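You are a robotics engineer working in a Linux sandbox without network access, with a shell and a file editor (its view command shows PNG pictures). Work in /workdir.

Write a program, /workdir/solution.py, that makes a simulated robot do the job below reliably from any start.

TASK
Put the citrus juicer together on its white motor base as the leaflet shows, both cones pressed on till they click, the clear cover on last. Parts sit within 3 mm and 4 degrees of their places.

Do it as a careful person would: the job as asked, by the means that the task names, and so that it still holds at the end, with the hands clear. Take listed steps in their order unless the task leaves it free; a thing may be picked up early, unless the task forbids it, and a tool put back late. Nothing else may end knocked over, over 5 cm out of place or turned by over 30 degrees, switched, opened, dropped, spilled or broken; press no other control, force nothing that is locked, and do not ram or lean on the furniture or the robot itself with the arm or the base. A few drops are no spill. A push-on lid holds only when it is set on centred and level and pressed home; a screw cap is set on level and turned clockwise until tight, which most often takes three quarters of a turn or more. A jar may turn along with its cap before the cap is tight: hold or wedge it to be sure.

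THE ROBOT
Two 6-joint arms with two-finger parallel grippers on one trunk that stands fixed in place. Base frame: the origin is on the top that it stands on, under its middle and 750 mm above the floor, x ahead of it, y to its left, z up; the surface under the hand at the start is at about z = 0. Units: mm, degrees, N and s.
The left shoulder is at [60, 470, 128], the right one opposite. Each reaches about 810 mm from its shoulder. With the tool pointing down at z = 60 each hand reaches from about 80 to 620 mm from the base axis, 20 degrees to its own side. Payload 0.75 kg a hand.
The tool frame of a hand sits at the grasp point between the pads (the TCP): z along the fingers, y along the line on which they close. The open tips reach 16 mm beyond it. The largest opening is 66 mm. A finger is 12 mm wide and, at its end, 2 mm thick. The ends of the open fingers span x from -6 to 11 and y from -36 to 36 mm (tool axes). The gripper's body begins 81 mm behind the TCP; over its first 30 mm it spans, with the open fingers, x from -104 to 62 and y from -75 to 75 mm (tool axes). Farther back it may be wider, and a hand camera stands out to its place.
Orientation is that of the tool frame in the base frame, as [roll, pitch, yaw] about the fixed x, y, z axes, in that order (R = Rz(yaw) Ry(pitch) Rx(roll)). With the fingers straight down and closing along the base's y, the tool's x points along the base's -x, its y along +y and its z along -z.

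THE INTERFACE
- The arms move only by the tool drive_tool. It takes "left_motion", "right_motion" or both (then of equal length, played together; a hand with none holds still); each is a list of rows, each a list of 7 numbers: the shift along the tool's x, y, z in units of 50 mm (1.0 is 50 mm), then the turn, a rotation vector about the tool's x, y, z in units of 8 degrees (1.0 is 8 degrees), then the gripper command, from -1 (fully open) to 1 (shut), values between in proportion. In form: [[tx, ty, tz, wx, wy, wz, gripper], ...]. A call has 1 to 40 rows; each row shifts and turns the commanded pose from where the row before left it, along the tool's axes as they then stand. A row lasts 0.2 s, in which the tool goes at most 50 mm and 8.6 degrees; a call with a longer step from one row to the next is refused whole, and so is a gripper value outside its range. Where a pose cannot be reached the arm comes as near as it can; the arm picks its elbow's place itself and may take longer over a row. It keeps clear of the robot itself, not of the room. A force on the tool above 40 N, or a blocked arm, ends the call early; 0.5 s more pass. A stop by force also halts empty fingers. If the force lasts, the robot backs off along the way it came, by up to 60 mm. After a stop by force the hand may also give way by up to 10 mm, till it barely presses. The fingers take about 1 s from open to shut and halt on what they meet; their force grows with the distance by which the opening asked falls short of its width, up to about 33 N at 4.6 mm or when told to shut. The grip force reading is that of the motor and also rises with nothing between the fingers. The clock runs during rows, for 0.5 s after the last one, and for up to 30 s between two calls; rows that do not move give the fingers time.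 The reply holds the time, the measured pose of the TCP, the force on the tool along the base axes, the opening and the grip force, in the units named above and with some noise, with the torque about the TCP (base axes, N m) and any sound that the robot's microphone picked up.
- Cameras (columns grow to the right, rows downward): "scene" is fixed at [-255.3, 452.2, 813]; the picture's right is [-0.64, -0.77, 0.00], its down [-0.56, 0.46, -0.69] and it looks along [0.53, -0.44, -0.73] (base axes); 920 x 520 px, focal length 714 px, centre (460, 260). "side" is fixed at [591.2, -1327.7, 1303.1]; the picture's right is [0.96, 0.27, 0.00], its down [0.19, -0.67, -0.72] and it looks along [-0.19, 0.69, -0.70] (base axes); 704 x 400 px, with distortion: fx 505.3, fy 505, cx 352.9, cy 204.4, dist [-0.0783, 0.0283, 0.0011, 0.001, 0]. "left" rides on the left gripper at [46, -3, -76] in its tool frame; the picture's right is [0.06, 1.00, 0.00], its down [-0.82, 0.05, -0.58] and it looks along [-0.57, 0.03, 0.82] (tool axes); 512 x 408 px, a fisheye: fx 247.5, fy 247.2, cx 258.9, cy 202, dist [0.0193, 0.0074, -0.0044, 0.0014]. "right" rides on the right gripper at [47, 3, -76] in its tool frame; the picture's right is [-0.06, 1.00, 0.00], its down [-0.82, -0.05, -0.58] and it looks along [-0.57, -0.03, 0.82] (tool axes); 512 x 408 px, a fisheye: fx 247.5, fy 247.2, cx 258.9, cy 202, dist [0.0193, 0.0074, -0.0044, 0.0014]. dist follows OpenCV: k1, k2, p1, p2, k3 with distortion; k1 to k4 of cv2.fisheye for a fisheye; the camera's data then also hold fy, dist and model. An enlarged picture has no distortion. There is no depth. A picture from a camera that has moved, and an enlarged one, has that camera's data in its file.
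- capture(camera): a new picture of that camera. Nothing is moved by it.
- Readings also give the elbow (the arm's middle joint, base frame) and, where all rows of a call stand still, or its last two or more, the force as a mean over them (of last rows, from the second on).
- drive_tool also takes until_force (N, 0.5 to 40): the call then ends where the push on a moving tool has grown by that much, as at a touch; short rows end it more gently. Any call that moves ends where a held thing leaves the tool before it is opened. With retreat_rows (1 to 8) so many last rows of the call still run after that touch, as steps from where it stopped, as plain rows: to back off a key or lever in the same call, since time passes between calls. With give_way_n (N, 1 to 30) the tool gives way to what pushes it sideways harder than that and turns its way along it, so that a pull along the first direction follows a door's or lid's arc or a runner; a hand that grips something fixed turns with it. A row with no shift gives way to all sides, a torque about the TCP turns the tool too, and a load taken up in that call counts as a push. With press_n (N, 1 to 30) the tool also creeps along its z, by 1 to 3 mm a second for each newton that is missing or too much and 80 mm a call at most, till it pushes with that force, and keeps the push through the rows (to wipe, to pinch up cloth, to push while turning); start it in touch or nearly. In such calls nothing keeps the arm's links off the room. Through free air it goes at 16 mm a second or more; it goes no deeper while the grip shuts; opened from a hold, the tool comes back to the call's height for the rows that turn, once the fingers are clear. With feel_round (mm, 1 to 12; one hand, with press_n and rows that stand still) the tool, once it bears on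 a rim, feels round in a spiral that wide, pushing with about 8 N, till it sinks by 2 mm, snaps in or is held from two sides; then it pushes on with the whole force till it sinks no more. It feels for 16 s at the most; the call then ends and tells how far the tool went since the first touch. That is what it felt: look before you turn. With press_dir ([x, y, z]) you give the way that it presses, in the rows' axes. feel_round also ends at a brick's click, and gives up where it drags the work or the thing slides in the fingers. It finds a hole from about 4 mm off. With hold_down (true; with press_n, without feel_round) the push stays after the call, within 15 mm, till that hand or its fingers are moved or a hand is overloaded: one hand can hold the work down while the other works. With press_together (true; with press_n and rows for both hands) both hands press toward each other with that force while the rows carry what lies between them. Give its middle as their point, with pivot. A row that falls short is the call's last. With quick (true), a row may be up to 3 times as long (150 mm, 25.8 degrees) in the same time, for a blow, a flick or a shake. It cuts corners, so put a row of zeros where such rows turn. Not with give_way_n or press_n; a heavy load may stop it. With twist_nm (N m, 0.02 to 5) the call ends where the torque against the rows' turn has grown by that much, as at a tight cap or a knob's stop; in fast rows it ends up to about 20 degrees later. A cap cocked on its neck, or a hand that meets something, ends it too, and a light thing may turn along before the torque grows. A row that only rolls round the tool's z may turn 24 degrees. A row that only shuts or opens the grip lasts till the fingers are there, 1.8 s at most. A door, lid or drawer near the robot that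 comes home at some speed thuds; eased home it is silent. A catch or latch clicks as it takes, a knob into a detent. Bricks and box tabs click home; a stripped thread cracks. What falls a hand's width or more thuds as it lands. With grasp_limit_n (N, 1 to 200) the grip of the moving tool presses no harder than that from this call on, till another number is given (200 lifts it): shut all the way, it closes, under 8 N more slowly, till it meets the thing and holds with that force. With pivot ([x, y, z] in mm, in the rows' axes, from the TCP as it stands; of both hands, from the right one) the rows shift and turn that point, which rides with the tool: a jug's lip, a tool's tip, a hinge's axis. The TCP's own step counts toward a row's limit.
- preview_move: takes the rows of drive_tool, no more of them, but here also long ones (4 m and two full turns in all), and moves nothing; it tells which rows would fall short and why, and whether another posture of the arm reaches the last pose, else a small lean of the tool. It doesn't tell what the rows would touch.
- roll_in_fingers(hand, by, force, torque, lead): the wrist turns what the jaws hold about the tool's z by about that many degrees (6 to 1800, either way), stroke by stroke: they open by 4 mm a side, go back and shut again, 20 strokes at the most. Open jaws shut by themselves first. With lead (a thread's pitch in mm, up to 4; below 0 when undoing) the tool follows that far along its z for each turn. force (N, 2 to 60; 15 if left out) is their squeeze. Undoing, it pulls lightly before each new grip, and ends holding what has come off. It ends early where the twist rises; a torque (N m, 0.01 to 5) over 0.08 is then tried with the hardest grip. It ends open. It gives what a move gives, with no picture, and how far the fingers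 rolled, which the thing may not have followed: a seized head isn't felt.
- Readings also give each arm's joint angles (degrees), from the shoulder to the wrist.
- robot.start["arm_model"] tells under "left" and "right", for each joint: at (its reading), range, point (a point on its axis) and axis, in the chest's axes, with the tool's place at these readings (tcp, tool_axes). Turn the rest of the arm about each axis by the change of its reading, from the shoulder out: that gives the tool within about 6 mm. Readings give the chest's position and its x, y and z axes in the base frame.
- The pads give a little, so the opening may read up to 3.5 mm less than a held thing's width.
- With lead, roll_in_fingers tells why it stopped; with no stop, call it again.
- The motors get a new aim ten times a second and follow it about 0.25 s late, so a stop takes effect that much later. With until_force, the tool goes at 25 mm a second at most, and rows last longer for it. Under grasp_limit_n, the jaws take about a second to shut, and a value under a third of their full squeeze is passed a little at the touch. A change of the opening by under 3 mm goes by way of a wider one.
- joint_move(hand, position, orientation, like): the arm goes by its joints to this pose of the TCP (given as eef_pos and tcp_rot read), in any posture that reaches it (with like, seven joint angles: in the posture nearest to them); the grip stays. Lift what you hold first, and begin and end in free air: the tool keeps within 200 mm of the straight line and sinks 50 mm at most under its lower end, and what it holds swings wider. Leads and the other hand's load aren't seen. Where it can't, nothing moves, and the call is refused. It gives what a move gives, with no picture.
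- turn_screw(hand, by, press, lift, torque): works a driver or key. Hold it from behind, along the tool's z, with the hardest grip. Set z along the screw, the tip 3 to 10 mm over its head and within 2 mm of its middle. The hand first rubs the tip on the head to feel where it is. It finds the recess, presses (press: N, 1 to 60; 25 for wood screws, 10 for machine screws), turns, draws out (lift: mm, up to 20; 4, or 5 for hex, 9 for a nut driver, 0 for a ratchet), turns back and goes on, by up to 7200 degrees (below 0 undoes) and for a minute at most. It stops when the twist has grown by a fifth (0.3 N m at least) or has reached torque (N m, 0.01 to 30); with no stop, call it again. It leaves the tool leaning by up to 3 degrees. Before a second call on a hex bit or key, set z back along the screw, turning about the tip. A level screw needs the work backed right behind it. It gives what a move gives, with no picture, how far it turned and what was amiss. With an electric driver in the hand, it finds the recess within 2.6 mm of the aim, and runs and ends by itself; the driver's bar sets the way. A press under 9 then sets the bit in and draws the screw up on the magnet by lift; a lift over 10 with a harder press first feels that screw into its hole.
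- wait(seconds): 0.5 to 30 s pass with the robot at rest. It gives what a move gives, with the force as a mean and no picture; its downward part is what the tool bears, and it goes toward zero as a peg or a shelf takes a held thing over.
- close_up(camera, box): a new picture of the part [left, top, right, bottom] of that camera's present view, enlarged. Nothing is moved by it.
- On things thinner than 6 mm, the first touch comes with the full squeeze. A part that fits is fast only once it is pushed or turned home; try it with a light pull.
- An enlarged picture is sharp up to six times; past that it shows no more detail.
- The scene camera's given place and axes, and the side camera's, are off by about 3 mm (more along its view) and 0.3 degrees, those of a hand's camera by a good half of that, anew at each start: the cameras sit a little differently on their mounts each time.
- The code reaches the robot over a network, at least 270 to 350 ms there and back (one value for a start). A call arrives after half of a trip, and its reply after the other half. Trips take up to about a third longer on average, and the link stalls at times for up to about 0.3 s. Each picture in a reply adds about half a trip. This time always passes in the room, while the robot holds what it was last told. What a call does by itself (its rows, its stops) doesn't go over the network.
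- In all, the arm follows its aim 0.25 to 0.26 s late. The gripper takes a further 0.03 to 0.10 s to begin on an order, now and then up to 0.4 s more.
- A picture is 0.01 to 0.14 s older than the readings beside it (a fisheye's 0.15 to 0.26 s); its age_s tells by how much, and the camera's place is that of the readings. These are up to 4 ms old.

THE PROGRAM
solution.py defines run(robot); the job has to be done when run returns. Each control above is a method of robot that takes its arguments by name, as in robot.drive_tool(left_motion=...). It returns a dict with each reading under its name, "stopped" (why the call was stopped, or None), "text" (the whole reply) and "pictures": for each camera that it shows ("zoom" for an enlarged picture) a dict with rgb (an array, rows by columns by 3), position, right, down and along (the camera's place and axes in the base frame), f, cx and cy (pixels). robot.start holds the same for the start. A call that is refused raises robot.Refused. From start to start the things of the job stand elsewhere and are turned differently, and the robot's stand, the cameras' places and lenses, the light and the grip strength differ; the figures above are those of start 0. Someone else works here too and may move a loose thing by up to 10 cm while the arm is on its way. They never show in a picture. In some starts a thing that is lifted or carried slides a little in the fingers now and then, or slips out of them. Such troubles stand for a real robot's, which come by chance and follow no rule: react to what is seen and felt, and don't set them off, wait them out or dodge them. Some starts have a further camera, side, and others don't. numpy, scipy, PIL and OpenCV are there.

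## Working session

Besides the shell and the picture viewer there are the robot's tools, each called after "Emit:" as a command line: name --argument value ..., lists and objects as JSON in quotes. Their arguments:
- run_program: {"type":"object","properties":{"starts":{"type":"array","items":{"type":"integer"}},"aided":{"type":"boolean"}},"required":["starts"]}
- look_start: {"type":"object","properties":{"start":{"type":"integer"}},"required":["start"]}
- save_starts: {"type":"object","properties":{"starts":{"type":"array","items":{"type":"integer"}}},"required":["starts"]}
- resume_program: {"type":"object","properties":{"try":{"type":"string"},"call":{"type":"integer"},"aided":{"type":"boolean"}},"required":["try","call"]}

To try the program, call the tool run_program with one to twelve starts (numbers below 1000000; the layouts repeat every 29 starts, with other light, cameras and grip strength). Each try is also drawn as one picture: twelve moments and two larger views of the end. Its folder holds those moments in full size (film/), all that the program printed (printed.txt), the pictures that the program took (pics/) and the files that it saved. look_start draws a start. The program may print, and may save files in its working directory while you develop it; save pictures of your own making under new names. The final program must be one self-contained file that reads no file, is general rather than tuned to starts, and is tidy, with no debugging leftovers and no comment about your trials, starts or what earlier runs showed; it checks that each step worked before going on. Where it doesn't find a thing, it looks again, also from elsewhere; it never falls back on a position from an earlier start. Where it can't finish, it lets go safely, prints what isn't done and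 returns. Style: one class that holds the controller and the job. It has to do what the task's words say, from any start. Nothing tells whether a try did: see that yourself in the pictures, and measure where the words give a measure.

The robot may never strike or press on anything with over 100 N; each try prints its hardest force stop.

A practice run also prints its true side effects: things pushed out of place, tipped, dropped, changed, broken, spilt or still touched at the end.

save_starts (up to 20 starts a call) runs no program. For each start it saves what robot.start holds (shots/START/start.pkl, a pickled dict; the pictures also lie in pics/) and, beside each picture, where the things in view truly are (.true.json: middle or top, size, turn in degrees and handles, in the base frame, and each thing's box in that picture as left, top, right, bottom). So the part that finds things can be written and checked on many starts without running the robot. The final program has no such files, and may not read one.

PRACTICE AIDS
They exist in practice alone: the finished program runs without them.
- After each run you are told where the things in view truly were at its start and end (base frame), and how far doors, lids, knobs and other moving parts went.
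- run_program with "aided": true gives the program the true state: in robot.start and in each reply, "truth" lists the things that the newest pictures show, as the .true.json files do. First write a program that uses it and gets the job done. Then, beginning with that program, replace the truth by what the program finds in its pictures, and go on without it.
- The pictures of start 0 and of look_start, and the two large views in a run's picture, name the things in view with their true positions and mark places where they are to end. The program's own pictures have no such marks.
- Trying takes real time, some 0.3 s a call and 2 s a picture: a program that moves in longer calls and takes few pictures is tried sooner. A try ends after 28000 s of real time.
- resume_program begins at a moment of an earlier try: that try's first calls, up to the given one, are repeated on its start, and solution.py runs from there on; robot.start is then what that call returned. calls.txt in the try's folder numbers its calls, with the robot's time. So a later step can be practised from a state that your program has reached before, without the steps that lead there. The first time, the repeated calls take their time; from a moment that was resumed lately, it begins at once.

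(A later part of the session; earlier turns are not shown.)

```bash
cd /workdir; cat src/p0_head.py src/p1_kin.py src/p2_motion.py
```

```text
"""Puts the citrus juicer together on its motor base.

Each part is measured by fitting its outline to the pictures of the hand cameras. The same fits feed a Kalman
filter that learns how far the hands truly are from their readings. Lengths are in mm, angles in radians.
"""
import itertools
from types import SimpleNamespace as Bag

import cv2
import numpy as np
from numpy.linalg import norm
from scipy.spatial.transform import Rotation

DEG = np.pi / 180
UP = np.array([0., 0., 1.])

# Colour cues: weights on log red, green and blue that rise where an edge is crossed in the given direction.
PALE, GREEN, YELLOW, ORANGE = (-1, 0, 1), (-.7, 1, -.3), (0, 1, -1), (1, 0, -1)
LIGHT, DARK, UNGREEN = (.6, .6, .6), (-.6, -.6, -.6), (.7, -1, .3)
INWARD, OUTWARD, UPWARD = (-1, 0), (1, 0), (0, 1)

# Tints: how a colour differs from the table's in log red over green, log blue over green and log green.
TINTS = Bag(white=(-.19, .3, .35), grey=(-.1, .25, -.4), clear=(-.09, .22, 0), green=(-.42, -.43, .05),
            yellow=(-.07, -.66, .15), orange=(.25, -.48, -.17))
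CLIPPED = np.log(258)

# The parts are bodies of revolution. profile: (radius, height) from the bottom, round the outside, to the top;
# cues: what changes on entering the silhouette; rings: further edges as (radius, height, direction, cue);
# spot: a point that has the tint; seat: height of the part's bottom in the finished juicer; gates: heights at which
# it has to be centred on the way there; hold: (radius, height) of the fingertips on it; width: the opening then;
# gape: the opening with which the fingers come.


def shaped(**features):
    return Bag(**{**dict(skip=(), rings=(), clear=False, clicks=False, lies=(), sure=.37, spokes=None, floor=None), **features})


SHAPES = {
    'base': shaped(
        profile=[(0, 0), (68, 0), (68, 43), (65.9, 58), (62.9, 58), (62.9, 52), (12.9, 52), (12.9, 38), (0, 38)],
        cues=[PALE], skip=[1], tint=TINTS.white, spot=(35, 0, 52), radius=68, height=58, floor=52, seat=0,
        rings=[(62.9, 58, OUTWARD, LIGHT), (65.9, 58, INWARD, LIGHT), (12.9, 52.2, OUTWARD, LIGHT),
               (68.1, 8.8, UPWARD, UNGREEN)]),
    'spindle': shaped(
        profile=[(0, 0), (11.3, 0), (11.3, 12.6), (5, 12.6), (5, 84), (3.8, 84), (3.8, 95.1), (2.3, 97), (0, 97)],
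        cues=[PALE, DARK], tint=TINTS.grey, spot=(0, 0, 16), sure=.57, lies=[95],
        radius=12, height=97, seat=38, gates=[52], hold=(0, 62), width=9, gape=36),
    'jug': shaped(
        profile=[(0, 0), (61.4, 0), (64.9, 59.6), (0, 59.6)], cues=[PALE], clear=True,
        rings=[(9.55, 47.5, INWARD, LIGHT), (6.1, 47.5, OUTWARD, LIGHT), (61.95, 59.6, OUTWARD, LIGHT)],
        body=[(0, 0), (61.4, 0), (65, 30), (65, 60), (62, 60), (58.5, 3), (9.5, 3), (9.5, 47.5), (0, 47.5)],
        tint=TINTS.clear, spot=(30, 0, 3), spokes=([180], 70, 90, 58),
        radius=65, height=60, floor=3, seat=52, gates=[135, 122, 58], hold=(0, 28), width=18.5, gape=44),
    'strainer': shaped(
        profile=[(6.4, 0), (60, 0), (60, 12), (67.5, 12.2), (67.5, 16), (60.3, 16), (60.3, 22), (57.4, 22),
                 (57.4, 4.2), (6.4, 4.2)], cues=[PALE], skip=[0, 1, 9], tint=TINTS.white, spot=(-61, 0, 18),
        rings=[(57.4, 22, OUTWARD, LIGHT), (60.3, 22, INWARD, LIGHT), (6.4, 4.3, OUTWARD, LIGHT)],
        radius=68, height=22, floor=4.2, seat=99.7, gates=[135, 122, 112], hold=(62.5, 8.5), width=10, gape=26),
    'sweep': shaped(
        profile=[(5.6, 0), (11, 0), (11, 15), (5.6, 15)], cues=[GREEN], skip=[0, 3], blades=(11, 51, 1.5, 9.5),
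        rings=[(5.6, 15, OUTWARD, LIGHT, GREEN)], tint=TINTS.green, spot=(8.5, 0, 15),
        spokes=([0, 120, 240], 18, 46, 6),
        radius=51, height=15, seat=104, gates=[135, 122], hold=(1.5, 5.5), width=21, gape=36),
    'small cone': shaped(
        profile=[(0, 0), (23, 0), (23, 2.6), (20, 2.6), (20, 12.5), (16.8, 21), (12.4, 27.4), (8, 31.2), (3, 34),
                 (0, 34)], cues=[YELLOW], tint=TINTS.yellow, spot=(0, 0, 20), clicks=True, lies=[115],
        radius=23, height=34, seat=122, gates=[135], hold=(0, 6.5), width=38.5, gape=60),
    'large cone': shaped(
        profile=[(0, 0), (29, 0), (29, 11), (25.3, 24.6), (21.7, 31.7), (15.9, 39.1), (7, 46), (3, 48), (0, 48)],
        cues=[ORANGE], tint=TINTS.orange, spot=(0, 0, 28), clicks=True, lies=[120],
        radius=29, height=48, seat=124.7, gates=[138, 134], hold=(0, 4.5), width=55, gape=66),
    'cover': shaped(
        profile=[(0, 0), (65, 0), (64.5, 23.4), (57.5, 45.6), (49, 52.5), (30, 60.5), (11, 64), (0, 64)],
        cues=[PALE], clear=True, knob=[(0, 64), (11, 64.2), (12, 78), (10.5, 80), (0, 80)],
        tint=TINTS.green, spot=(0, 0, 76), sure=.48,
        radius=65, height=80, seat=115.7, gates=[122], hold=(0, 67), width=22, gape=46),
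}
ORDER = list(SHAPES)
HOVER = 18
CRAMPED = 70
LEAFLET = np.array([(-210, 0, 0), (210, 0, 0), (210, 153, 265), (-210, 153, 265)], float)

# The hand, in tool axes; a finger's y counts from half the opening.
FINGERTIP = np.array([3.8, 0, 16])
FINGER_EDGE = np.array([(-14.3, 3.66, -20), (-1.14, 0, 16), (8.78, 0, 16), (8.78, 1.53, 16), (11.83, 9.11, 0)])
FINGER_HULL = np.array([(-1.2, 0, 16), (8.8, 0, 16), (8.8, 1.6, 16), (-1.2, 1.6, 16), (-26, 7, -52), (20, 7, -45),
                        (22, 36, -45), (-26, 36, -52)])

# The six joints of an arm: their places in the readings, half the band in which friction holds them still,
# their stiffness in N mm a radian, and the spread of their steady and of their posture-bound reading errors.
JOINTS = [0, 1, 3, 4, 5, 6]
PLAY = np.array([.15, .95, .36, .2, .26, .17]) * DEG
STIFFNESS = np.array([43, 265, 227, 10.4, 37, 10.4]) * 1000
STEADY_ERROR = np.array([1.2, .7, .7, 2.5, 1.2, 3]) * DEG
POSTURE_ERROR = np.array([.04, .05, .06, .15, .12, .3]) * DEG


def turn(vector):
    return cv2.Rodrigues(np.asarray(vector, float))[0]


def unturn(rotation):
    return Rotation.from_matrix(rotation).as_rotvec()


def frame(position=(0, 0, 0), rotation=np.eye(3)):
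    pose = np.eye(4)
    pose[:3, :3], pose[:3, 3] = rotation, position
    return pose


def frames(positions, turns):
    poses = np.tile(np.eye(4), (len(positions), 1, 1))
    poses[:, :3, 3], poses[:, :3, :3] = positions, Rotation.from_rotvec(turns).as_matrix()
    return poses


def yawed(angle):
    return frame(rotation=turn(angle * UP))


def invert(pose):
    return frame(-pose[:3, :3].T @ pose[:3, 3], pose[:3, :3].T)


def apply(pose, points):
    return np.asarray(points, float) @ pose[:3, :3].T + pose[:3, 3]


def moved(pose, step):
    """The pose shifted by step[:3] and turned about its own origin by step[3:], both in base axes."""
    return frame(pose[:3, 3] + step[:3], turn(step[3:]) @ pose[:3, :3])


def between(start, end):
    return np.r_[end[:3, 3] - start[:3, 3], unturn(end[:3, :3] @ start[:3, :3].T)]


def raised(pose, height):
    return frame(height * UP) @ pose


def levelled(pose, height):
    return frame((*pose[:2, 3], height), turn(np.cross(pose[:3, 2], UP)) @ pose[:3, :3])


def unit(vectors):
    return vectors / (norm(vectors, axis=-1, keepdims=True) + 1e-12)


def dot(a, b):
    return np.sum(a * b, axis=-1)


def spread(across, height, tilt, spin):
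    """The variances of a pose, from its spreads in mm and degrees."""
    return np.diag(np.array([across, across, height, tilt * DEG, tilt * DEG, spin * DEG]) ** 2)


def hand_pose(tip, heading, lean):
    """The tool pose with the fingertips at tip, the fingers pointing down and leaning towards the heading."""
    rotation = turn(heading * UP) @ turn((0, np.pi - lean, 0))
    return frame(tip - rotation @ FINGERTIP, rotation)


class Juicer:
    """The controller of both arms and the job that they do."""

    Trouble = RuntimeError

    def __init__(self, robot):
        self.robot = robot
        self.arms = [self.describe_arm(name, 18 * i) for i, name in enumerate(('left', 'right'))]
        self.parts = {name: Bag(name=name, shape=shape, pose=None, origin=None, lost=None, mistaken=[], presses=0,
                                seated=name == 'base', slot=slice(36 + 6 * i, 42 + 6 * i)) for i, (name, shape) in enumerate(SHAPES.items())}
        mount_error = np.r_[2, 2, 3, [.15 * DEG] * 3]
        self.doubt = np.diag(np.r_[np.tile(np.r_[STEADY_ERROR, POSTURE_ERROR, mount_error], 2), np.ones(48)] ** 2)
        self.leaflet = None
        self.surveys = 0
        self.troubles = (RuntimeError, ValueError, robot.Refused)
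        self.heard = ''
        self.solids = {}
        self.fields = {}

    # ---------------------------------------------------------------- kinematics

    def describe_arm(self, name, slot):
        start = self.robot.start
        model = start['arm_model'][name]
        shoulder, elbow, wrist = np.array(model['point'])[[1, 3, 5]]
        arm = Bag(name=name, slot=slot, side=np.sign(model['axis'][0][2]), shoulder=shoulder + start['chest position'],
                  upper=norm(elbow - shoulder), fore=norm(wrist - elbow), hand=norm(model['tcp'] - wrist),
                  bend=model['at'][3] * DEG - np.arccos(unit(elbow - shoulder) @ unit(wrist - elbow)),
                  limits=np.array(model['range'])[JOINTS].T * DEG, steady=np.zeros(6), posture=np.zeros(6),
                  bias=np.zeros(6), way=np.zeros(6), command=None, grip=-1., held=None, grasp=None,
                  setbacks=0, calibrated=False, table=np.log([202., 162, 116]))
        self.read(arm, start)
        arm.lens, arm.last_look = self.view(start['pictures'][name]), arm.q
        arm.mount = arm.given_mount = invert(self.forward(arm, arm.q)[0]) @ arm.lens.pose
        return arm

    @staticmethod
    def forward(arm, q):
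        """The tool pose at these joint angles, with each joint's axis and a point on it."""
        waist = turn((0, 0, arm.side * q[0]))
        elbow = arm.shoulder + arm.upper * (waist @ turn((0, q[1] + arm.bend, 0)))[:, 2]
        fore = waist @ turn((0, q[1] + q[2], 0))
        wrist = elbow + arm.fore * fore[:, 2]
        rolled = fore @ turn((0, 0, arm.side * q[3]))
        tool = rolled @ turn((0, q[4], 0)) @ turn((0, 0, arm.side * q[5]))
        axes = [arm.side * UP, waist[:, 1], waist[:, 1], arm.side * fore[:, 2], rolled[:, 1], arm.side * tool[:, 2]]
        points = [arm.shoulder, arm.shoulder, elbow, wrist, wrist, wrist]
        return frame(wrist + arm.hand * tool[:, 2], tool), np.array(axes), np.array(points)

    @staticmethod
    def backward(arm, pose):
        """The joint angles for a tool pose; out of reach the arm is stretched towards it."""
        x, y, z = pose[:3, 3] - arm.hand * pose[:3, 2] - arm.shoulder
        cosine = (x * x + y * y + z * z - arm.upper ** 2 - arm.fore ** 2) / (2 * arm.upper * arm.fore)
        fold = np.arccos(np.clip(cosine, -1, 1))
        tilt = np.arctan2(np.hypot(x, y), z) - np.arctan2(arm.fore * np.sin(fold), arm.upper + arm.fore * np.cos(fold))
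        waist = np.arctan2(y, x)
        rest = (turn((0, 0, waist)) @ turn((0, tilt + fold, 0))).T @ pose[:3, :3]
        return np.array([arm.side * waist, tilt - arm.bend, fold + arm.bend,
                         arm.side * np.arctan2(rest[1, 2], rest[0, 2]), np.arccos(np.clip(rest[2, 2], -1, 1)),
                         arm.side * np.arctan2(rest[2, 1], -rest[2, 0])])

    def jacobian(self, arm, q, point):
        _, axes, points = self.forward(arm, q)
        return np.vstack([np.cross(axes, point - points).T, axes.T])

    def tool(self, arm, q=None):
        """Where the tool truly is at these readings, or at the present ones."""
        return self.forward(arm, (arm.q if q is None else q) + arm.steady + arm.posture)[0]

    def joints_for(self, arm, pose):
        return self.backward(arm, pose) - arm.steady - arm.posture

    @staticmethod
    def freedom(arm, q):
        """How far these joint angles are from a limit, a stretched elbow or a straight wrist."""
        return min(np.min(q - arm.limits[0]) - 3 * DEG, np.min(arm.limits[1] - q) - 3 * DEG,
                   q[2] - arm.bend - 22 * DEG, 150 * DEG - q[2], q[4] - 14 * DEG, 110 * DEG - abs(q[3]))

    def read(self, arm, reply):
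        """Takes over the readings; the pose refines the coarser joint angles."""
        q = np.array(reply[arm.name + '_joint angles'])[JOINTS] * DEG
        rotation = Rotation.from_euler('xyz', reply[arm.name + '_tcp_rot'], degrees=True).as_matrix()
        pose = frame(reply[arm.name + '_eef_pos'], rotation)
        weights = 1 / np.repeat([.1, .05 * DEG], 3)
        system = np.vstack([self.jacobian(arm, q, pose[:3, 3]) * weights[:, None], np.eye(6) / (.04 * DEG)])
        miss = between(self.forward(arm, q)[0], pose) * weights
        arm.q = q + np.linalg.lstsq(system, np.r_[miss, np.zeros(6)], rcond=None)[0]
        arm.opening = reply[arm.name + '_opening']

    # ---------------------------------------------------------------- motion

    def call(self, control, **arguments):
        reply = getattr(self.robot, control)(**arguments)
        for arm in self.arms:
            if arm.name + '_joint angles' in reply:
                self.read(arm, reply)
        self.heard += reply['text']
        return reply

    def rest_command(self, arm, q):
        """The command that holds the joints at q, in the middle of their friction bands."""
        tool, axes, points = self.forward(arm, q)
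        lever = np.cross(axes[1], (points[2] + points[3] + 1.3 * tool[:3, 3]) / 3.3 - points[1])[2]
        return q + arm.bias + np.array([0, lever / 370, -.36, 0, -.05, 0]) * DEG

    def anchor(self, arm):
        """Makes the robot's commanded pose known again, without moving the arm."""
        arm.command = self.rest_command(arm, arm.q)
        arm.way = np.zeros(6)
        pose = self.forward(arm, arm.command)[0]
        try:
            self.call('joint_move', hand=arm.name, position=pose[:3, 3].tolist(),
                      orientation=Rotation.from_matrix(pose[:3, :3]).as_euler('xyz', degrees=True).tolist(),
                      like=np.insert(arm.q / DEG, 2, 0).tolist())
        except self.robot.Refused:
            arm.command = arm.q

    def drive(self, arm, commands, still=0):
        """Sends joint commands as rows of tool steps; a stop raises Trouble."""
        rows, pose = [], self.forward(arm, arm.command)[0]
        for command in commands:
            span = between(pose, self.forward(arm, command)[0])
            count = int(max(norm(span[:3]) / 42, norm(span[3:]) / (7 * DEG))) + 1
            for q in np.linspace(arm.command, command, count + 1)[1:]:
                before, pose = pose, self.forward(arm, q)[0]
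                step = invert(before) @ pose
                rows.append([*(step[:3, 3] / 50).tolist(), *(unturn(step[:3, :3]) / (8 * DEG)).tolist(), arm.grip])
            arm.command = command
        rows += [[0.] * 6 + [arm.grip]] * still
        for first in range(0, len(rows), 40):
            stopped = self.call('drive_tool', **{arm.name + '_motion': rows[first:first + 40]})['stopped']
            if stopped:
                self.anchor(arm)
                raise self.Trouble(f'the {arm.name} arm was stopped ({stopped})')

    def follow(self, arm, path, still=0):
        """Leads the joints through these angles, each pushed to the edge of its friction band, and learns the rest."""
        commands, last = [], arm.q
        for q in path:
            moving = np.abs(q - last) > 1e-6
            arm.way = np.where(moving, np.sign(q - last), arm.way * np.maximum(1 - .25 * DEG / PLAY, 0) ** (
                np.abs(arm.way) == 1))
            commands.append(self.rest_command(arm, q) + arm.way * PLAY)
            last = q
        self.drive(arm, commands, still)
        arm.bias = np.clip(arm.bias + .6 * (last - arm.q), -.6 * DEG, .6 * DEG)

    @staticmethod
    def eased(count):
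        share = np.linspace(0, 1, int(count) + 1)[1:]
        return share * share * (3 - 2 * share)

    def glide(self, arm, goal, speed=100, still=0):
        """Moves the tool in a straight line."""
        start = self.tool(arm)
        span = between(start, goal)
        count = 2 + 6 * max(norm(span[:3]) / speed, norm(span[3:]) / (25 * DEG))
        path = [self.joints_for(arm, moved(start, span * share)) for share in self.eased(count)]
        if min(self.freedom(arm, q) for q in path[len(path) // 2:]) < -10 * DEG:
            raise self.Trouble(f'the {arm.name} arm cannot reach that far')
        self.follow(arm, path, still)

    def swing(self, arm, stations, speed=170, still=0):
        """Moves the joints evenly from station to station."""
        path, start = [], arm.q
        for end in stations:
            span = between(self.tool(arm, start), self.tool(arm, end))
            count = 2 + 6 * max(norm(span[:3]) / speed, max(norm(span[3:]), np.abs(end - start).max()) / (35 * DEG))
            path += [start + (end - start) * share for share in self.eased(count)]
            start = end
        self.follow(arm, path, still)

    def miss(self, arm, goal, point):
        """What is left to do to bring a point of the tool to where the goal pose has it."""
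        return between(self.tool(arm) @ frame(point), goal @ frame(point))

    def nudge(self, arm, goal, point, height_weight=.6):
        """One small correction. Joints start with a jerk, so those that would add little are left at rest."""
        weights = np.array([1, 1, height_weight, .8 / DEG, .8 / DEG, .25 / DEG])
        miss = self.miss(arm, goal, point) * weights
        system = self.jacobian(arm, arm.q + arm.steady, apply(self.tool(arm), point)) * weights[:, None]
        start_cost = np.array([.45, .3, .3, .12, .15, .1]) ** 2
        reverse_cost = np.array([.3, 1.5, .4, .1, .1, .1]) ** 2
        options = []
        for free in itertools.product((0, 1), repeat=6):
            step = np.linalg.lstsq(system * free, miss, rcond=1e-6)[0] * free
            cost = norm(system @ step - miss) ** 2 + start_cost @ free + reverse_cost @ (step * arm.way < 0)
            options.append((cost, step))
        step = min(options, key=lambda option: option[0])[1]
        count = 1 + int(norm(self.miss(arm, goal, point)[:3]) / 3)
        self.follow(arm, [arm.q + step * (i + 1) / count for i in range(count)], still=1)

    def settle(self, arm, goal, point=FINGERTIP, across=.6, height=1.2):
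        """Corrects until a point of the tool is this near to its goal, and tells whether it got there."""
        for _ in range(8):
            miss = self.miss(arm, goal, point)
            if norm(miss[:2]) < across and abs(miss[2]) < height and norm(miss[3:5]) < .8 * DEG:
                return True
            self.nudge(arm, goal, point)
        return False

    def lower(self, arm, goal, point=FINGERTIP, stride=5., across=1.):
        """Goes down to the goal in corrected strides. Returns the height that is left where something is in the way."""
        bias, stalls = arm.bias, 0
        left = -self.miss(arm, goal, point)[2]
        for _ in range(int(3 * left / stride) + 8):
            if left < .5 or stalls == 3 or arm.held and self.clicked():
                break
            off = norm(self.miss(arm, goal, point)[:2]) > across
            asked = min(left, stride / 3 if off else stride)
            self.nudge(arm, raised(goal, left - asked), point, height_weight=1.)
            before, left = left, -self.miss(arm, goal, point)[2]
            stalls = stalls + 1 if before - left < .3 * asked else 0
            bias = arm.bias if stalls == 0 else bias
        arm.bias = bias
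        return left

    def clicked(self):
        return 'snap' in self.heard or 'click' in self.heard

    def press(self, arm, force):
        """Pushes straight down with the fingertips, by the stiffness of the joints, and eases off again."""
        torques = -force * self.jacobian(arm, arm.q + arm.steady, apply(self.tool(arm), FINGERTIP))[2]
        strain = torques / STIFFNESS
        loaded = self.rest_command(arm, arm.q) + strain + np.clip(strain, -PLAY, PLAY)
        self.drive(arm, np.linspace(arm.command, loaded, 6)[1:], still=2)
        self.drive(arm, np.linspace(arm.command, self.rest_command(arm, arm.q), 3)[1:])
        arm.way = np.zeros(6)

    def set_opening(self, arm, opening):
        grip = float(np.clip(1 - opening / 33, -1, 1))
        if grip != arm.grip or abs(arm.opening - opening) > 3:
            arm.grip = grip
            self.drive(arm, [], still=3)
```

```bash
cd /workdir; cat src/p3_vision.py
```

```text
    # ---------------------------------------------------------------- pictures

    @staticmethod
    def view(picture):
        axes = Rotation.from_matrix(np.array([picture['right'], picture['down'], picture['along']]).T).as_matrix()
        image = cv2.GaussianBlur(picture['rgb'].astype(np.float32), (0, 0), .8)
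        dark = ((image.max(axis=2) < 40) & (np.ptp(image, axis=2) < 14)).astype(np.uint8)
        blind = cv2.dilate(cv2.morphologyEx(dark, cv2.MORPH_OPEN, np.ones((7, 7))), np.ones((7, 7)))
        return Bag(pose=frame(picture['position'], axes), image=image, blind=blind, masks={},
                   logs=np.log(cv2.GaussianBlur(image, (0, 0), 1.2) + 10),
                   focal=np.array([picture['f'], picture.get('fy', picture['f'])]),
                   centre=np.array([picture['cx'], picture['cy']]),
                   fisheye=np.r_[picture['dist'][::-1], 1] if picture.get('model') == 'fisheye' else None)

    @staticmethod
    def project(view, points):
        local = apply(invert(view.pose), points)
        radius = norm(local[..., :2], axis=-1) + 1e-9
        if view.fisheye is None:
            scale = 1 / np.maximum(local[..., 2], 1e-3)
        else:
            angle = np.arctan2(radius, local[..., 2])
            scale = angle * np.polyval(view.fisheye, np.minimum(angle, 1.5) ** 2) / radius
        return local[..., :2] * scale[..., None] * view.focal + view.centre

    @staticmethod
    def rays(view, pixels):
        flat = (pixels - view.centre) / view.focal
        radius = norm(flat, axis=-1, keepdims=True) + 1e-9
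        angle = np.arctan(radius)
        for _ in range(0 if view.fisheye is None else 6):
            angle = radius / np.polyval(view.fisheye, np.minimum(angle, 1.5) ** 2)
        return np.concatenate([np.sin(angle) * flat / radius, np.cos(angle)], axis=-1) @ view.pose[:3, :3].T

    @staticmethod
    def sample(image, pixels, outside=0):
        spots = np.clip(pixels - .5, -9, 9999).astype(np.float32).reshape(len(pixels), -1, 2)
        values = cv2.remap(image, spots, None, cv2.INTER_LINEAR, borderValue=(outside,) * 3)
        return values.reshape(pixels.shape[:-1] + image.shape[2:])

    def photograph(self, arm, points=None):
        """A picture of the hand's camera, enlarged round the given points, with the camera's true pose."""
        arm.lens.pose = self.tool(arm) @ arm.mount
        size = np.array(arm.lens.blind.shape[::-1])
        low, high = np.zeros(2), size
        if points is not None:
            pixels = np.clip(self.project(arm.lens, points), 0, size)
            low, high = pixels.min(axis=0), pixels.max(axis=0)
        if max(high - low) > 280:
            view = self.view(self.call('capture', camera=arm.name)['pictures'][arm.name])
        else:
            half = max(*(high - low) / 2, 45)
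            middle = np.clip((low + high) / 2, half, size - half)
            box = np.r_[middle - half, middle + half].tolist()
            view = self.view(self.call('close_up', camera=arm.name, box=box)['pictures']['zoom'])
        view.arm, view.q = arm, self.backward(arm, view.pose @ invert(arm.given_mount))
        self.correct(view)
        for side in (-1, 1):
            self.blank(view, apply(self.tool(arm, view.q), (FINGER_HULL + (0, arm.opening / 2, 0)) * (1, side, 1)))
        self.find_table_colour(view)
        return view

    def find_table_colour(self, view):
        """Notes the logarithm of the table's colour as the camera sees it; a clipped channel follows the one below."""
        pixels = self.project(view, np.mgrid[0:640:20, -560:560:20, 0:1].reshape(3, -1).T)[None]
        table = self.sample(view.logs, pixels)[self.sample(view.blind, pixels, outside=1) == 0]
        if view.fisheye is not None and len(table) > 100:
            warmth = np.argsort(table @ ORANGE)
            view.arm.table = colour = np.median(table[warmth[len(table) // 2:len(table) * 5 // 6]], axis=0)
            for channel, more in ((1, .33), (0, .22)):
                if colour[channel] > CLIPPED:
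                    colour[channel] = max(colour[channel], colour[channel + 1] + more)
        view.table = view.arm.table

    @staticmethod
    def tinted(view, tint):
        """Ones where a picture has this tint, or may have it under a clipped channel."""
        if tint not in view.masks:
            logs = np.log(view.image + 10)
            misses = logs - view.table - (tint[0], 0, tint[1]) - tint[2]
            red, green, blue = np.moveaxis(np.where(logs > CLIPPED, np.maximum(misses, misses[..., 2:]), misses), 2, 0)
            misses = np.dstack([red - green, blue - green, green]) / (.18, .65 * abs(tint[1]), .65)
            view.masks[tint] = (norm(misses, axis=2) < 1).astype(np.float32)
        return view.masks[tint]

    def blank(self, view, corners):
        """Leaves out the part of a picture that a body with these corners covers."""
        points = np.concatenate([np.linspace(a, b, 8) for a, b in itertools.combinations(corners, 2)])
        hull = cv2.convexHull(np.clip(self.project(view, points), -3000, 3000).astype(np.int32))
        cv2.fillConvexPoly(view.blind, hull, 1)
        cv2.polylines(view.blind, [hull], True, 1, 5)

    def correct(self, view):
        """Brings a picture's camera pose up to date; the error that is bound to a posture fades as the arm moves on."""
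        arm, slot = view.arm, slice(view.arm.slot + 6, view.arm.slot + 12)
        kept = np.exp(-norm(view.q - arm.last_look) / (60 * DEG))
        arm.posture, arm.last_look = arm.posture * kept, view.q
        self.doubt[slot, :] *= kept
        self.doubt[:, slot] *= kept
        self.doubt[slot, slot] += np.diag(POSTURE_ERROR ** 2) * (1 - kept ** 2)
        view.pose = self.tool(arm, view.q) @ arm.mount

    # ---------------------------------------------------------------- outlines

    def blocks(self, profile, points, directions):
        """Which rays from these points run into a body of revolution."""
        key = tuple(profile)
        if key not in self.solids:
            solid = np.zeros((480, 300), np.uint8)
            cv2.fillPoly(solid, [np.round((np.array(profile) + (0, 10)) * 64).astype(np.int32)], 1, shift=4)
            self.solids[key] = cv2.erode(solid, np.ones((3, 3)), borderType=cv2.BORDER_REPLICATE)
        radius, top = np.max(profile, axis=0)
        offset = points - UP * top / 2
        nearest = -dot(offset, directions)
        half = np.sqrt(np.maximum(nearest ** 2 - dot(offset, offset) + radius ** 2 + top ** 2 / 4, 0))
        near = np.flatnonzero((half > 0) & (nearest + half > .6))
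        lengths = np.linspace(np.maximum(nearest - half, .6)[near], (nearest + half)[near], 140, axis=1)
        probes = points[near, None] + directions[near, None] * lengths[..., None]
        columns = np.minimum(np.hypot(probes[..., 0], probes[..., 1]) * 4 + .5, 299).astype(int)
        rows = np.clip((probes[..., 2] + 10) * 4 + .5, 0, 479).astype(int)
        blocked = np.zeros(len(points), bool)
        blocked[near] = self.solids[key][rows, columns].any(axis=1)
        return blocked

    @staticmethod
    def revolve(radial, angles):
        radial = np.broadcast_to(radial, (len(angles), 2))
        return np.c_[radial[:, 0] * np.cos(angles), radial[:, 0] * np.sin(angles), radial[:, 1]]

    @staticmethod
    def edge(points, tangents, towards, cues, eye):
        """Rows of point, tangent, normal across the line of sight on the side of towards, and two cues."""
        normals = unit(np.cross(tangents, points - eye))
        normals *= np.sign(dot(normals, towards))[:, None]
        return np.c_[points, np.broadcast_to(tangents, points.shape), normals,
                     np.tile(np.r_[cues[0], cues[-1]], (len(points), 1))]

    def circle(self, radius, height, gap):
        angles = np.linspace(0, 2 * np.pi, max(24, int(2 * np.pi * radius / gap)), endpoint=False)
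        return angles, self.revolve((radius, height), angles), self.revolve((1, 0), angles + np.pi / 2)

    def line(self, start, end, towards, cues, eye, gap):
        count = max(1, int(norm(end - start) / gap))
        points = start + (end - start) * (np.arange(count)[:, None] + .5) / count
        return self.edge(points, unit(end - start), towards, cues, eye)

    def silhouette(self, profile, skip, cues, eye, gap):
        corners = np.array(profile, float)
        sides = np.roll(corners, -1, axis=0) - corners
        normals = unit(sides[:, ::-1] * (1, -1))
        edges = []
        for i, (radius, height) in enumerate(corners):
            before, after = normals[i - 1], normals[i]
            if radius > 0 and i not in skip and before[0] * after[1] > before[1] * after[0]:
                angles, points, tangents = self.circle(radius, height, gap)
                rim = dot(self.revolve(before, angles), eye - points) * dot(self.revolve(after, angles), eye - points)
                edges.append(self.edge(points, tangents, -self.revolve(before + after, angles), cues, eye)[rim < 0])
            cosine = after @ (radius, height - eye[2]) / (after[0] * norm(eye[:2]) + 1e-9)
            if radius > 0 and after[0] > .05 and abs(cosine) < 1:
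                for angle in np.arctan2(eye[1], eye[0]) + np.array([[-1], [1]]) * np.arccos(cosine):
                    start, end, outward = (self.revolve(v, angle)[0] for v in (corners[i], corners[i] + sides[i], after))
                    edges.append(self.line(start, end, -outward, cues, eye, gap))
        edges = np.concatenate(edges)
        beside, sight = edges[:, :3] - .4 * edges[:, 6:9], unit(edges[:, :3] - eye)
        return edges[~self.blocks(profile, beside, sight) & ~self.blocks(profile, beside, -sight)]

    def bar_silhouette(self, pose, low, high, cues, eye, gap):
        """The silhouette of a box with these corners in the given frame."""
        middle, half = (np.array(high) + low) / 2, (np.array(high) - low) / 2
        seen_from, edges = apply(invert(pose), eye) - middle, []
        for along, a, b in ((0, 1, 2), (1, 2, 0), (2, 0, 1)):
            for sign_a, sign_b in itertools.product((-1, 1), repeat=2):
                if (sign_a * seen_from[a] > half[a]) != (sign_b * seen_from[b] > half[b]):
                    outward = np.eye(3)[a] * sign_a + np.eye(3)[b] * sign_b
                    start, end = apply(pose, [middle + half * (outward + s * np.eye(3)[along]) for s in (-1, 1)])
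                    edges.append(self.line(start, end, -pose[:3, :3] @ outward, cues, eye, gap))
        return np.concatenate(edges)

    def outline(self, shape, eye, gap):
        """The edges that a part shows from this eye, in the part's frame."""
        edges = [self.silhouette(shape.profile, shape.skip, shape.cues, eye, gap)]
        if hasattr(shape, 'knob'):
            edges.append(self.silhouette(shape.knob, (), [GREEN], eye, gap / 2))
        if hasattr(shape, 'blades'):
            root, end, half, top = shape.blades
            for angle in (0, 120 * DEG, 240 * DEG):
                blade = self.bar_silhouette(yawed(angle), (root, -half, 0), (end, half, top), shape.cues, eye, gap)
                sight = unit(blade[:, :3] - eye)
                free = ~self.blocks(shape.profile, blade[:, :3], sight) & ~self.blocks(shape.profile, blade[:, :3], -sight)
                edges.append(blade[free & (norm(blade[:, :2], axis=1) > root + 1)])
        for radius, height, direction, *cues in shape.rings:
            angles, points, tangents = self.circle(radius, height, gap)
            towards = self.revolve(direction, angles)
            ring = self.edge(points, tangents, towards, cues, eye)
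            shown = dot(ring[:, 6:9], towards) > .15
            if not shape.clear:
                shown &= ~self.blocks(shape.profile, points, unit(eye - points))
            edges.append(ring[shown])
        edges = np.concatenate(edges)
        if hasattr(shape, 'blades') and unit(eye)[2] > .85:  # from above, the sweep's walls mirror what is below
            return edges[edges[:, 2] >= shape.blades[3] - .1]
        return edges

    def part_edges(self, view, part, pose, gap_pixels=5):
        """The part's edges that no other part hides."""
        eye = view.pose[:3, 3]
        gap = max(norm(eye - pose[:3, 3]) / view.focal[0] * gap_pixels, .8)
        edges = self.outline(part.shape, apply(invert(pose), eye), gap)
        points = apply(pose, edges[:, :3] + .3 * edges[:, 6:9])
        shown = np.ones(len(edges), bool)
        for other in self.parts.values():
            if other is not part and self.whereabouts(other) is not None and not other.shape.clear:
                into = invert(self.whereabouts(other))
                local = apply(into, points)
                shown &= ~self.blocks(other.shape.profile, local, unit(apply(into, eye) - local))
        return edges[shown]

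    def whereabouts(self, part):
        for arm in self.arms:
            if arm.held is part:
                return self.tool(arm) @ arm.grasp
        return part.pose

    # ---------------------------------------------------------------- fitting

    def find_edges(self, view, pose, edges, reach):
        """Seeks each edge along its normal. Gives the pixels, which were found, which are in view, and pixels a mm."""
        points = apply(pose, edges[:, :3])
        pixels = self.project(view, points)
        along = unit(self.project(view, apply(pose, edges[:, :3] + .05 * edges[:, 3:6])) - pixels)
        across = along[:, ::-1] * (-1, 1)
        scale = dot(self.project(view, apply(pose, edges[:, :3] + .05 * edges[:, 6:9])) - pixels, across) / .05
        across *= np.sign(scale)[:, None]
        steps, each = np.arange(-reach - 2, reach + 2.1, .5), np.arange(len(edges))
        probes = pixels[:, None] + steps[:, None] * across[:, None]
        colours = sum(self.sample(view.image, probes + shift * along[:, None]) for shift in (-1.5, 0, 1.5)) / 3
        blind = self.sample(view.blind, probes, outside=1) > 0
        blind |= np.any((probes < 3) | (probes > np.array(view.blind.shape[::-1]) - 3), axis=-1)
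        cues = np.einsum('nsc,nkc->nks', np.log(colours + 10), edges[:, 9:].reshape(-1, 2, 3))
        rise = np.gradient(cues, .5, axis=2).max(axis=1) * ~blind
        peaks = (rise >= np.roll(rise, 1, 1)) & (rise >= np.roll(rise, -1, 1)) & (np.abs(steps) <= reach)
        merit = peaks * np.sqrt(np.maximum(rise, 0)) * np.exp(-.5 * (steps / (.8 * reach)) ** 2)
        best = merit.argmax(axis=1)
        in_view = ~blind[:, len(steps) // 2] & (apply(invert(view.pose), points)[:, 2] > 5)
        found = in_view & (merit[each, best] > 0) & (rise[each, best] > .012)
        best = np.clip(best, 4, len(steps) - 5)
        slope = np.gradient(dot(colours, (colours[each, best + 4] - colours[each, best - 4])[:, None]), axis=1)
        best += slope[each[:, None], best[:, None] + np.arange(-2, 3)].argmax(axis=1) - 2
        before, at, after = (slope[each, best + i] for i in (-1, 0, 1))
        offsets = steps[best] + .5 * np.clip(.5 * (before - after) / np.minimum(before - 2 * at + after, -1e-6), -1, 1)
        return pixels + offsets[:, None] * across, found, in_view, np.abs(scale) + 1e-6

    def fit(self, view, edges_at, expected, doubt, start=None, reaches=(10, 6, 4, 3)):
        """The pose at which a model's edges lie best on the picture's, given an expected pose and its variances."""
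        pose = expected if start is None else start
        prior = np.linalg.inv(doubt)
        result = Bag(pose=pose, share=0, count=0, seen=0, shown=0)
        for reach in reaches:
            edges = edges_at(pose)
            if len(edges) < 8:
                return result
            pixels, found, in_view, scale = self.find_edges(view, pose, edges, reach)
            sight, tolerance = self.rays(view, pixels), max(reach / 3, .7)
            for _ in range(6):
                levers, tangents, normals = (edges[:, i:i + 3] @ pose[:3, :3].T for i in (0, 3, 6))
                planes = unit(np.cross(sight, tangents))
                planes *= (np.sign(dot(planes, normals)) * scale)[:, None]
                errors = dot(planes, levers + pose[:3, 3] - view.pose[:3, 3])
                slopes = np.c_[planes, np.cross(levers, planes)]
                weights = found / (1 + (errors / tolerance) ** 2) ** 2 / (8 * tolerance ** 2)
                information = slopes.T @ (slopes * weights[:, None])
                pull = slopes.T @ (weights * errors) + prior @ between(expected, pose)
                pose = moved(pose, -np.linalg.solve(information + prior, pull))
        good = found & (np.abs(errors) < 1.3)
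        return Bag(pose=pose, information=information, evidence=(information + prior) @ between(expected, pose),
                   share=good.sum() / max(in_view.sum(), 1), count=good.sum(), seen=in_view.mean(),
                   shown=in_view.sum(), edges=edges, good=good, in_view=in_view)

    def contrast(self, view, edges, poses, blur, tint=None):
        """For many poses of the same edges, how well the picture changes across them, and to the tint if one is given."""
        turned = poses[:, :3, :3].transpose(0, 2, 1)
        inside, outside = (self.project(view, (edges[:, :3] + side * edges[:, 6:9]) @ turned + poses[:, None, :3, 3])
                           for side in (blur * (.6 if tint else 1), -blur))
        change = np.swapaxes(self.sample(view.logs, inside) - self.sample(view.logs, outside), 0, 1)
        change = np.clip(4 * np.maximum(change @ edges[:, 9:12, None], change @ edges[:, 12:, None])[..., 0].T, -1, 1)
        if tint:
            mask = self.tinted(view, tint)
            change = np.minimum(change, self.sample(mask, inside) - self.sample(mask, outside) / 2)
        seen = self.sample(view.blind, inside, outside=1) + self.sample(view.blind, outside, outside=1) == 0
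        return np.sum(change * seen, axis=1) / np.maximum(seen.sum(axis=1), .7 * len(edges))

    def fit_part(self, view, part, expected, doubt):
        """Fits a part, from the expected pose and from the best of many others within the doubt."""
        def edges_at(pose):
            return self.part_edges(view, part, pose)

        results = [self.fit(view, edges_at, expected, doubt)]
        pixel = norm(expected[:3, 3] - view.pose[:3, 3]) / view.focal[0]
        width = np.sqrt(np.diag(doubt)[:3].max()) + part.shape.radius * np.sqrt(doubt[3, 3])
        edges = self.part_edges(view, part, expected, gap_pixels=10)
        if (results[0].share < .8 or width > 8 * pixel) and len(edges) >= 8:
            steps = np.random.default_rng(0).normal(size=(1500, 6)) @ np.linalg.cholesky(doubt).T * 1.3
            poses = frames(expected[:3, 3] + steps[:, :3], steps[:, 3:]) @ frame(rotation=expected[:3, :3])
            merit = self.contrast(view, edges, poses, np.clip(width / 4, 2 * pixel, 3 + pixel))
            for i in np.argsort(-merit)[:2]:
                results.append(self.fit(view, edges_at, expected, doubt, poses[i], (16, 10, 6, 4, 3)))
        return max(results, key=lambda result: result.share * min(1, result.count / 40))

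    # ---------------------------------------------------------------- calibration

    def expect(self, part, pose, doubt):
        """Replaces what was known of a part's pose."""
        part.pose = pose
        self.doubt[part.slot, :] = self.doubt[:, part.slot] = 0
        self.doubt[part.slot, part.slot] = doubt

    def sensitivity(self, view, origin, part=None):
        """How the apparent pose of a part, or else of the fingers, follows each of the filter's unknowns."""
        arm, axes = view.arm, view.pose[:3, :3]
        slopes = np.zeros((6, len(self.doubt)))
        slopes[:3, arm.slot + 12:arm.slot + 15] = slopes[3:, arm.slot + 15:arm.slot + 18] = -axes
        slopes[:3, arm.slot + 15:arm.slot + 18] = -np.cross(axes.T, origin - view.pose[:3, 3]).T
        if part:
            slopes[:, arm.slot:arm.slot + 12] = np.tile(-self.jacobian(arm, view.q + arm.steady, origin), 2)
            slopes[:, part.slot] = np.eye(6)
        return slopes

    def learn(self, view, slopes, result, noise):
        """The filter's update with one fit."""
        gain = self.doubt @ slopes.T @ np.linalg.inv(
            np.eye(6) + result.information @ (slopes @ self.doubt @ slopes.T + noise))
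        step = gain @ result.evidence
        self.doubt -= gain @ result.information @ slopes @ self.doubt
        self.doubt = (self.doubt + self.doubt.T) / 2
        for arm in self.arms:
            steady, posture, mount = step[arm.slot:arm.slot + 18].reshape(3, 6)
            arm.steady, arm.posture = arm.steady + steady, arm.posture + posture
            arm.mount = arm.mount @ frame(mount[:3], turn(mount[3:]))
        for part in self.parts.values():
            if part.pose is not None:
                part.pose = moved(part.pose, step[part.slot])
        self.correct(view)

    def calibrate_mount(self, arm):
        """Finds where the camera sits on the hand from the outline of the open fingers."""
        corners = [(FINGER_EDGE + (0, arm.opening / 2, 0)) * (1, side, 1) for side in (-1, 1)]
        view = self.photograph(arm, apply(self.tool(arm), np.concatenate(corners)))
        view.blind[:] = 0
        tool, eye = self.tool(arm, view.q), arm.mount[:3, 3]
        edges = np.concatenate([self.line(a, b, finger.mean(axis=0) - (a + b) / 2, [DARK], eye, .6)
                                for finger in corners for a, b in zip(finger, finger[1:])])
        slopes, noise = self.sensitivity(view, tool[:3, 3]), spread(.1, .25, .03, .03)
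        result = self.fit(view, lambda pose: edges, tool, slopes @ self.doubt @ slopes.T + noise,
                          reaches=(24, 16, 10, 6, 4, 3))
        arm.calibrated = result.share > .6
        if arm.calibrated:
            self.learn(view, slopes, result, noise)

    def measure(self, view, part, least=.55):
        """Refines a standing part's pose, and with it the calibration, if the picture shows it where it is expected."""
        self.correct(view)
        slopes, noise = self.sensitivity(view, part.pose[:3, 3], part), spread(.2, .3, .35, .5)
        doubt = slopes @ self.doubt @ slopes.T + noise
        result = self.fit_part(view, part, part.pose, 4 * doubt)
        shift = between(part.pose, result.pose)
        result.surprise = np.sqrt(shift @ np.linalg.solve(doubt, shift))
        result.accepted = result.share > least and result.count >= 15 and result.surprise < 7
        if result.accepted:
            self.learn(view, slopes, result, noise)
        if part.shape.spokes and result.share > .35 and self.steepness(view, part) > .8 and view.fisheye is not None:
            self.find_turn(view, part)
        return result

    def surroundings(self, part, margin):
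        """Points round a part, to aim a picture at."""
        shape, angles = part.shape, np.arange(12) * 30 * DEG
        rings = [self.revolve((shape.radius + margin, height), angles) for height in (-margin, shape.height + margin)]
        return apply(self.whereabouts(part), np.concatenate(rings))


    def top_of(self, part):
        return self.surroundings(part, 0)[:, 2].max()
```

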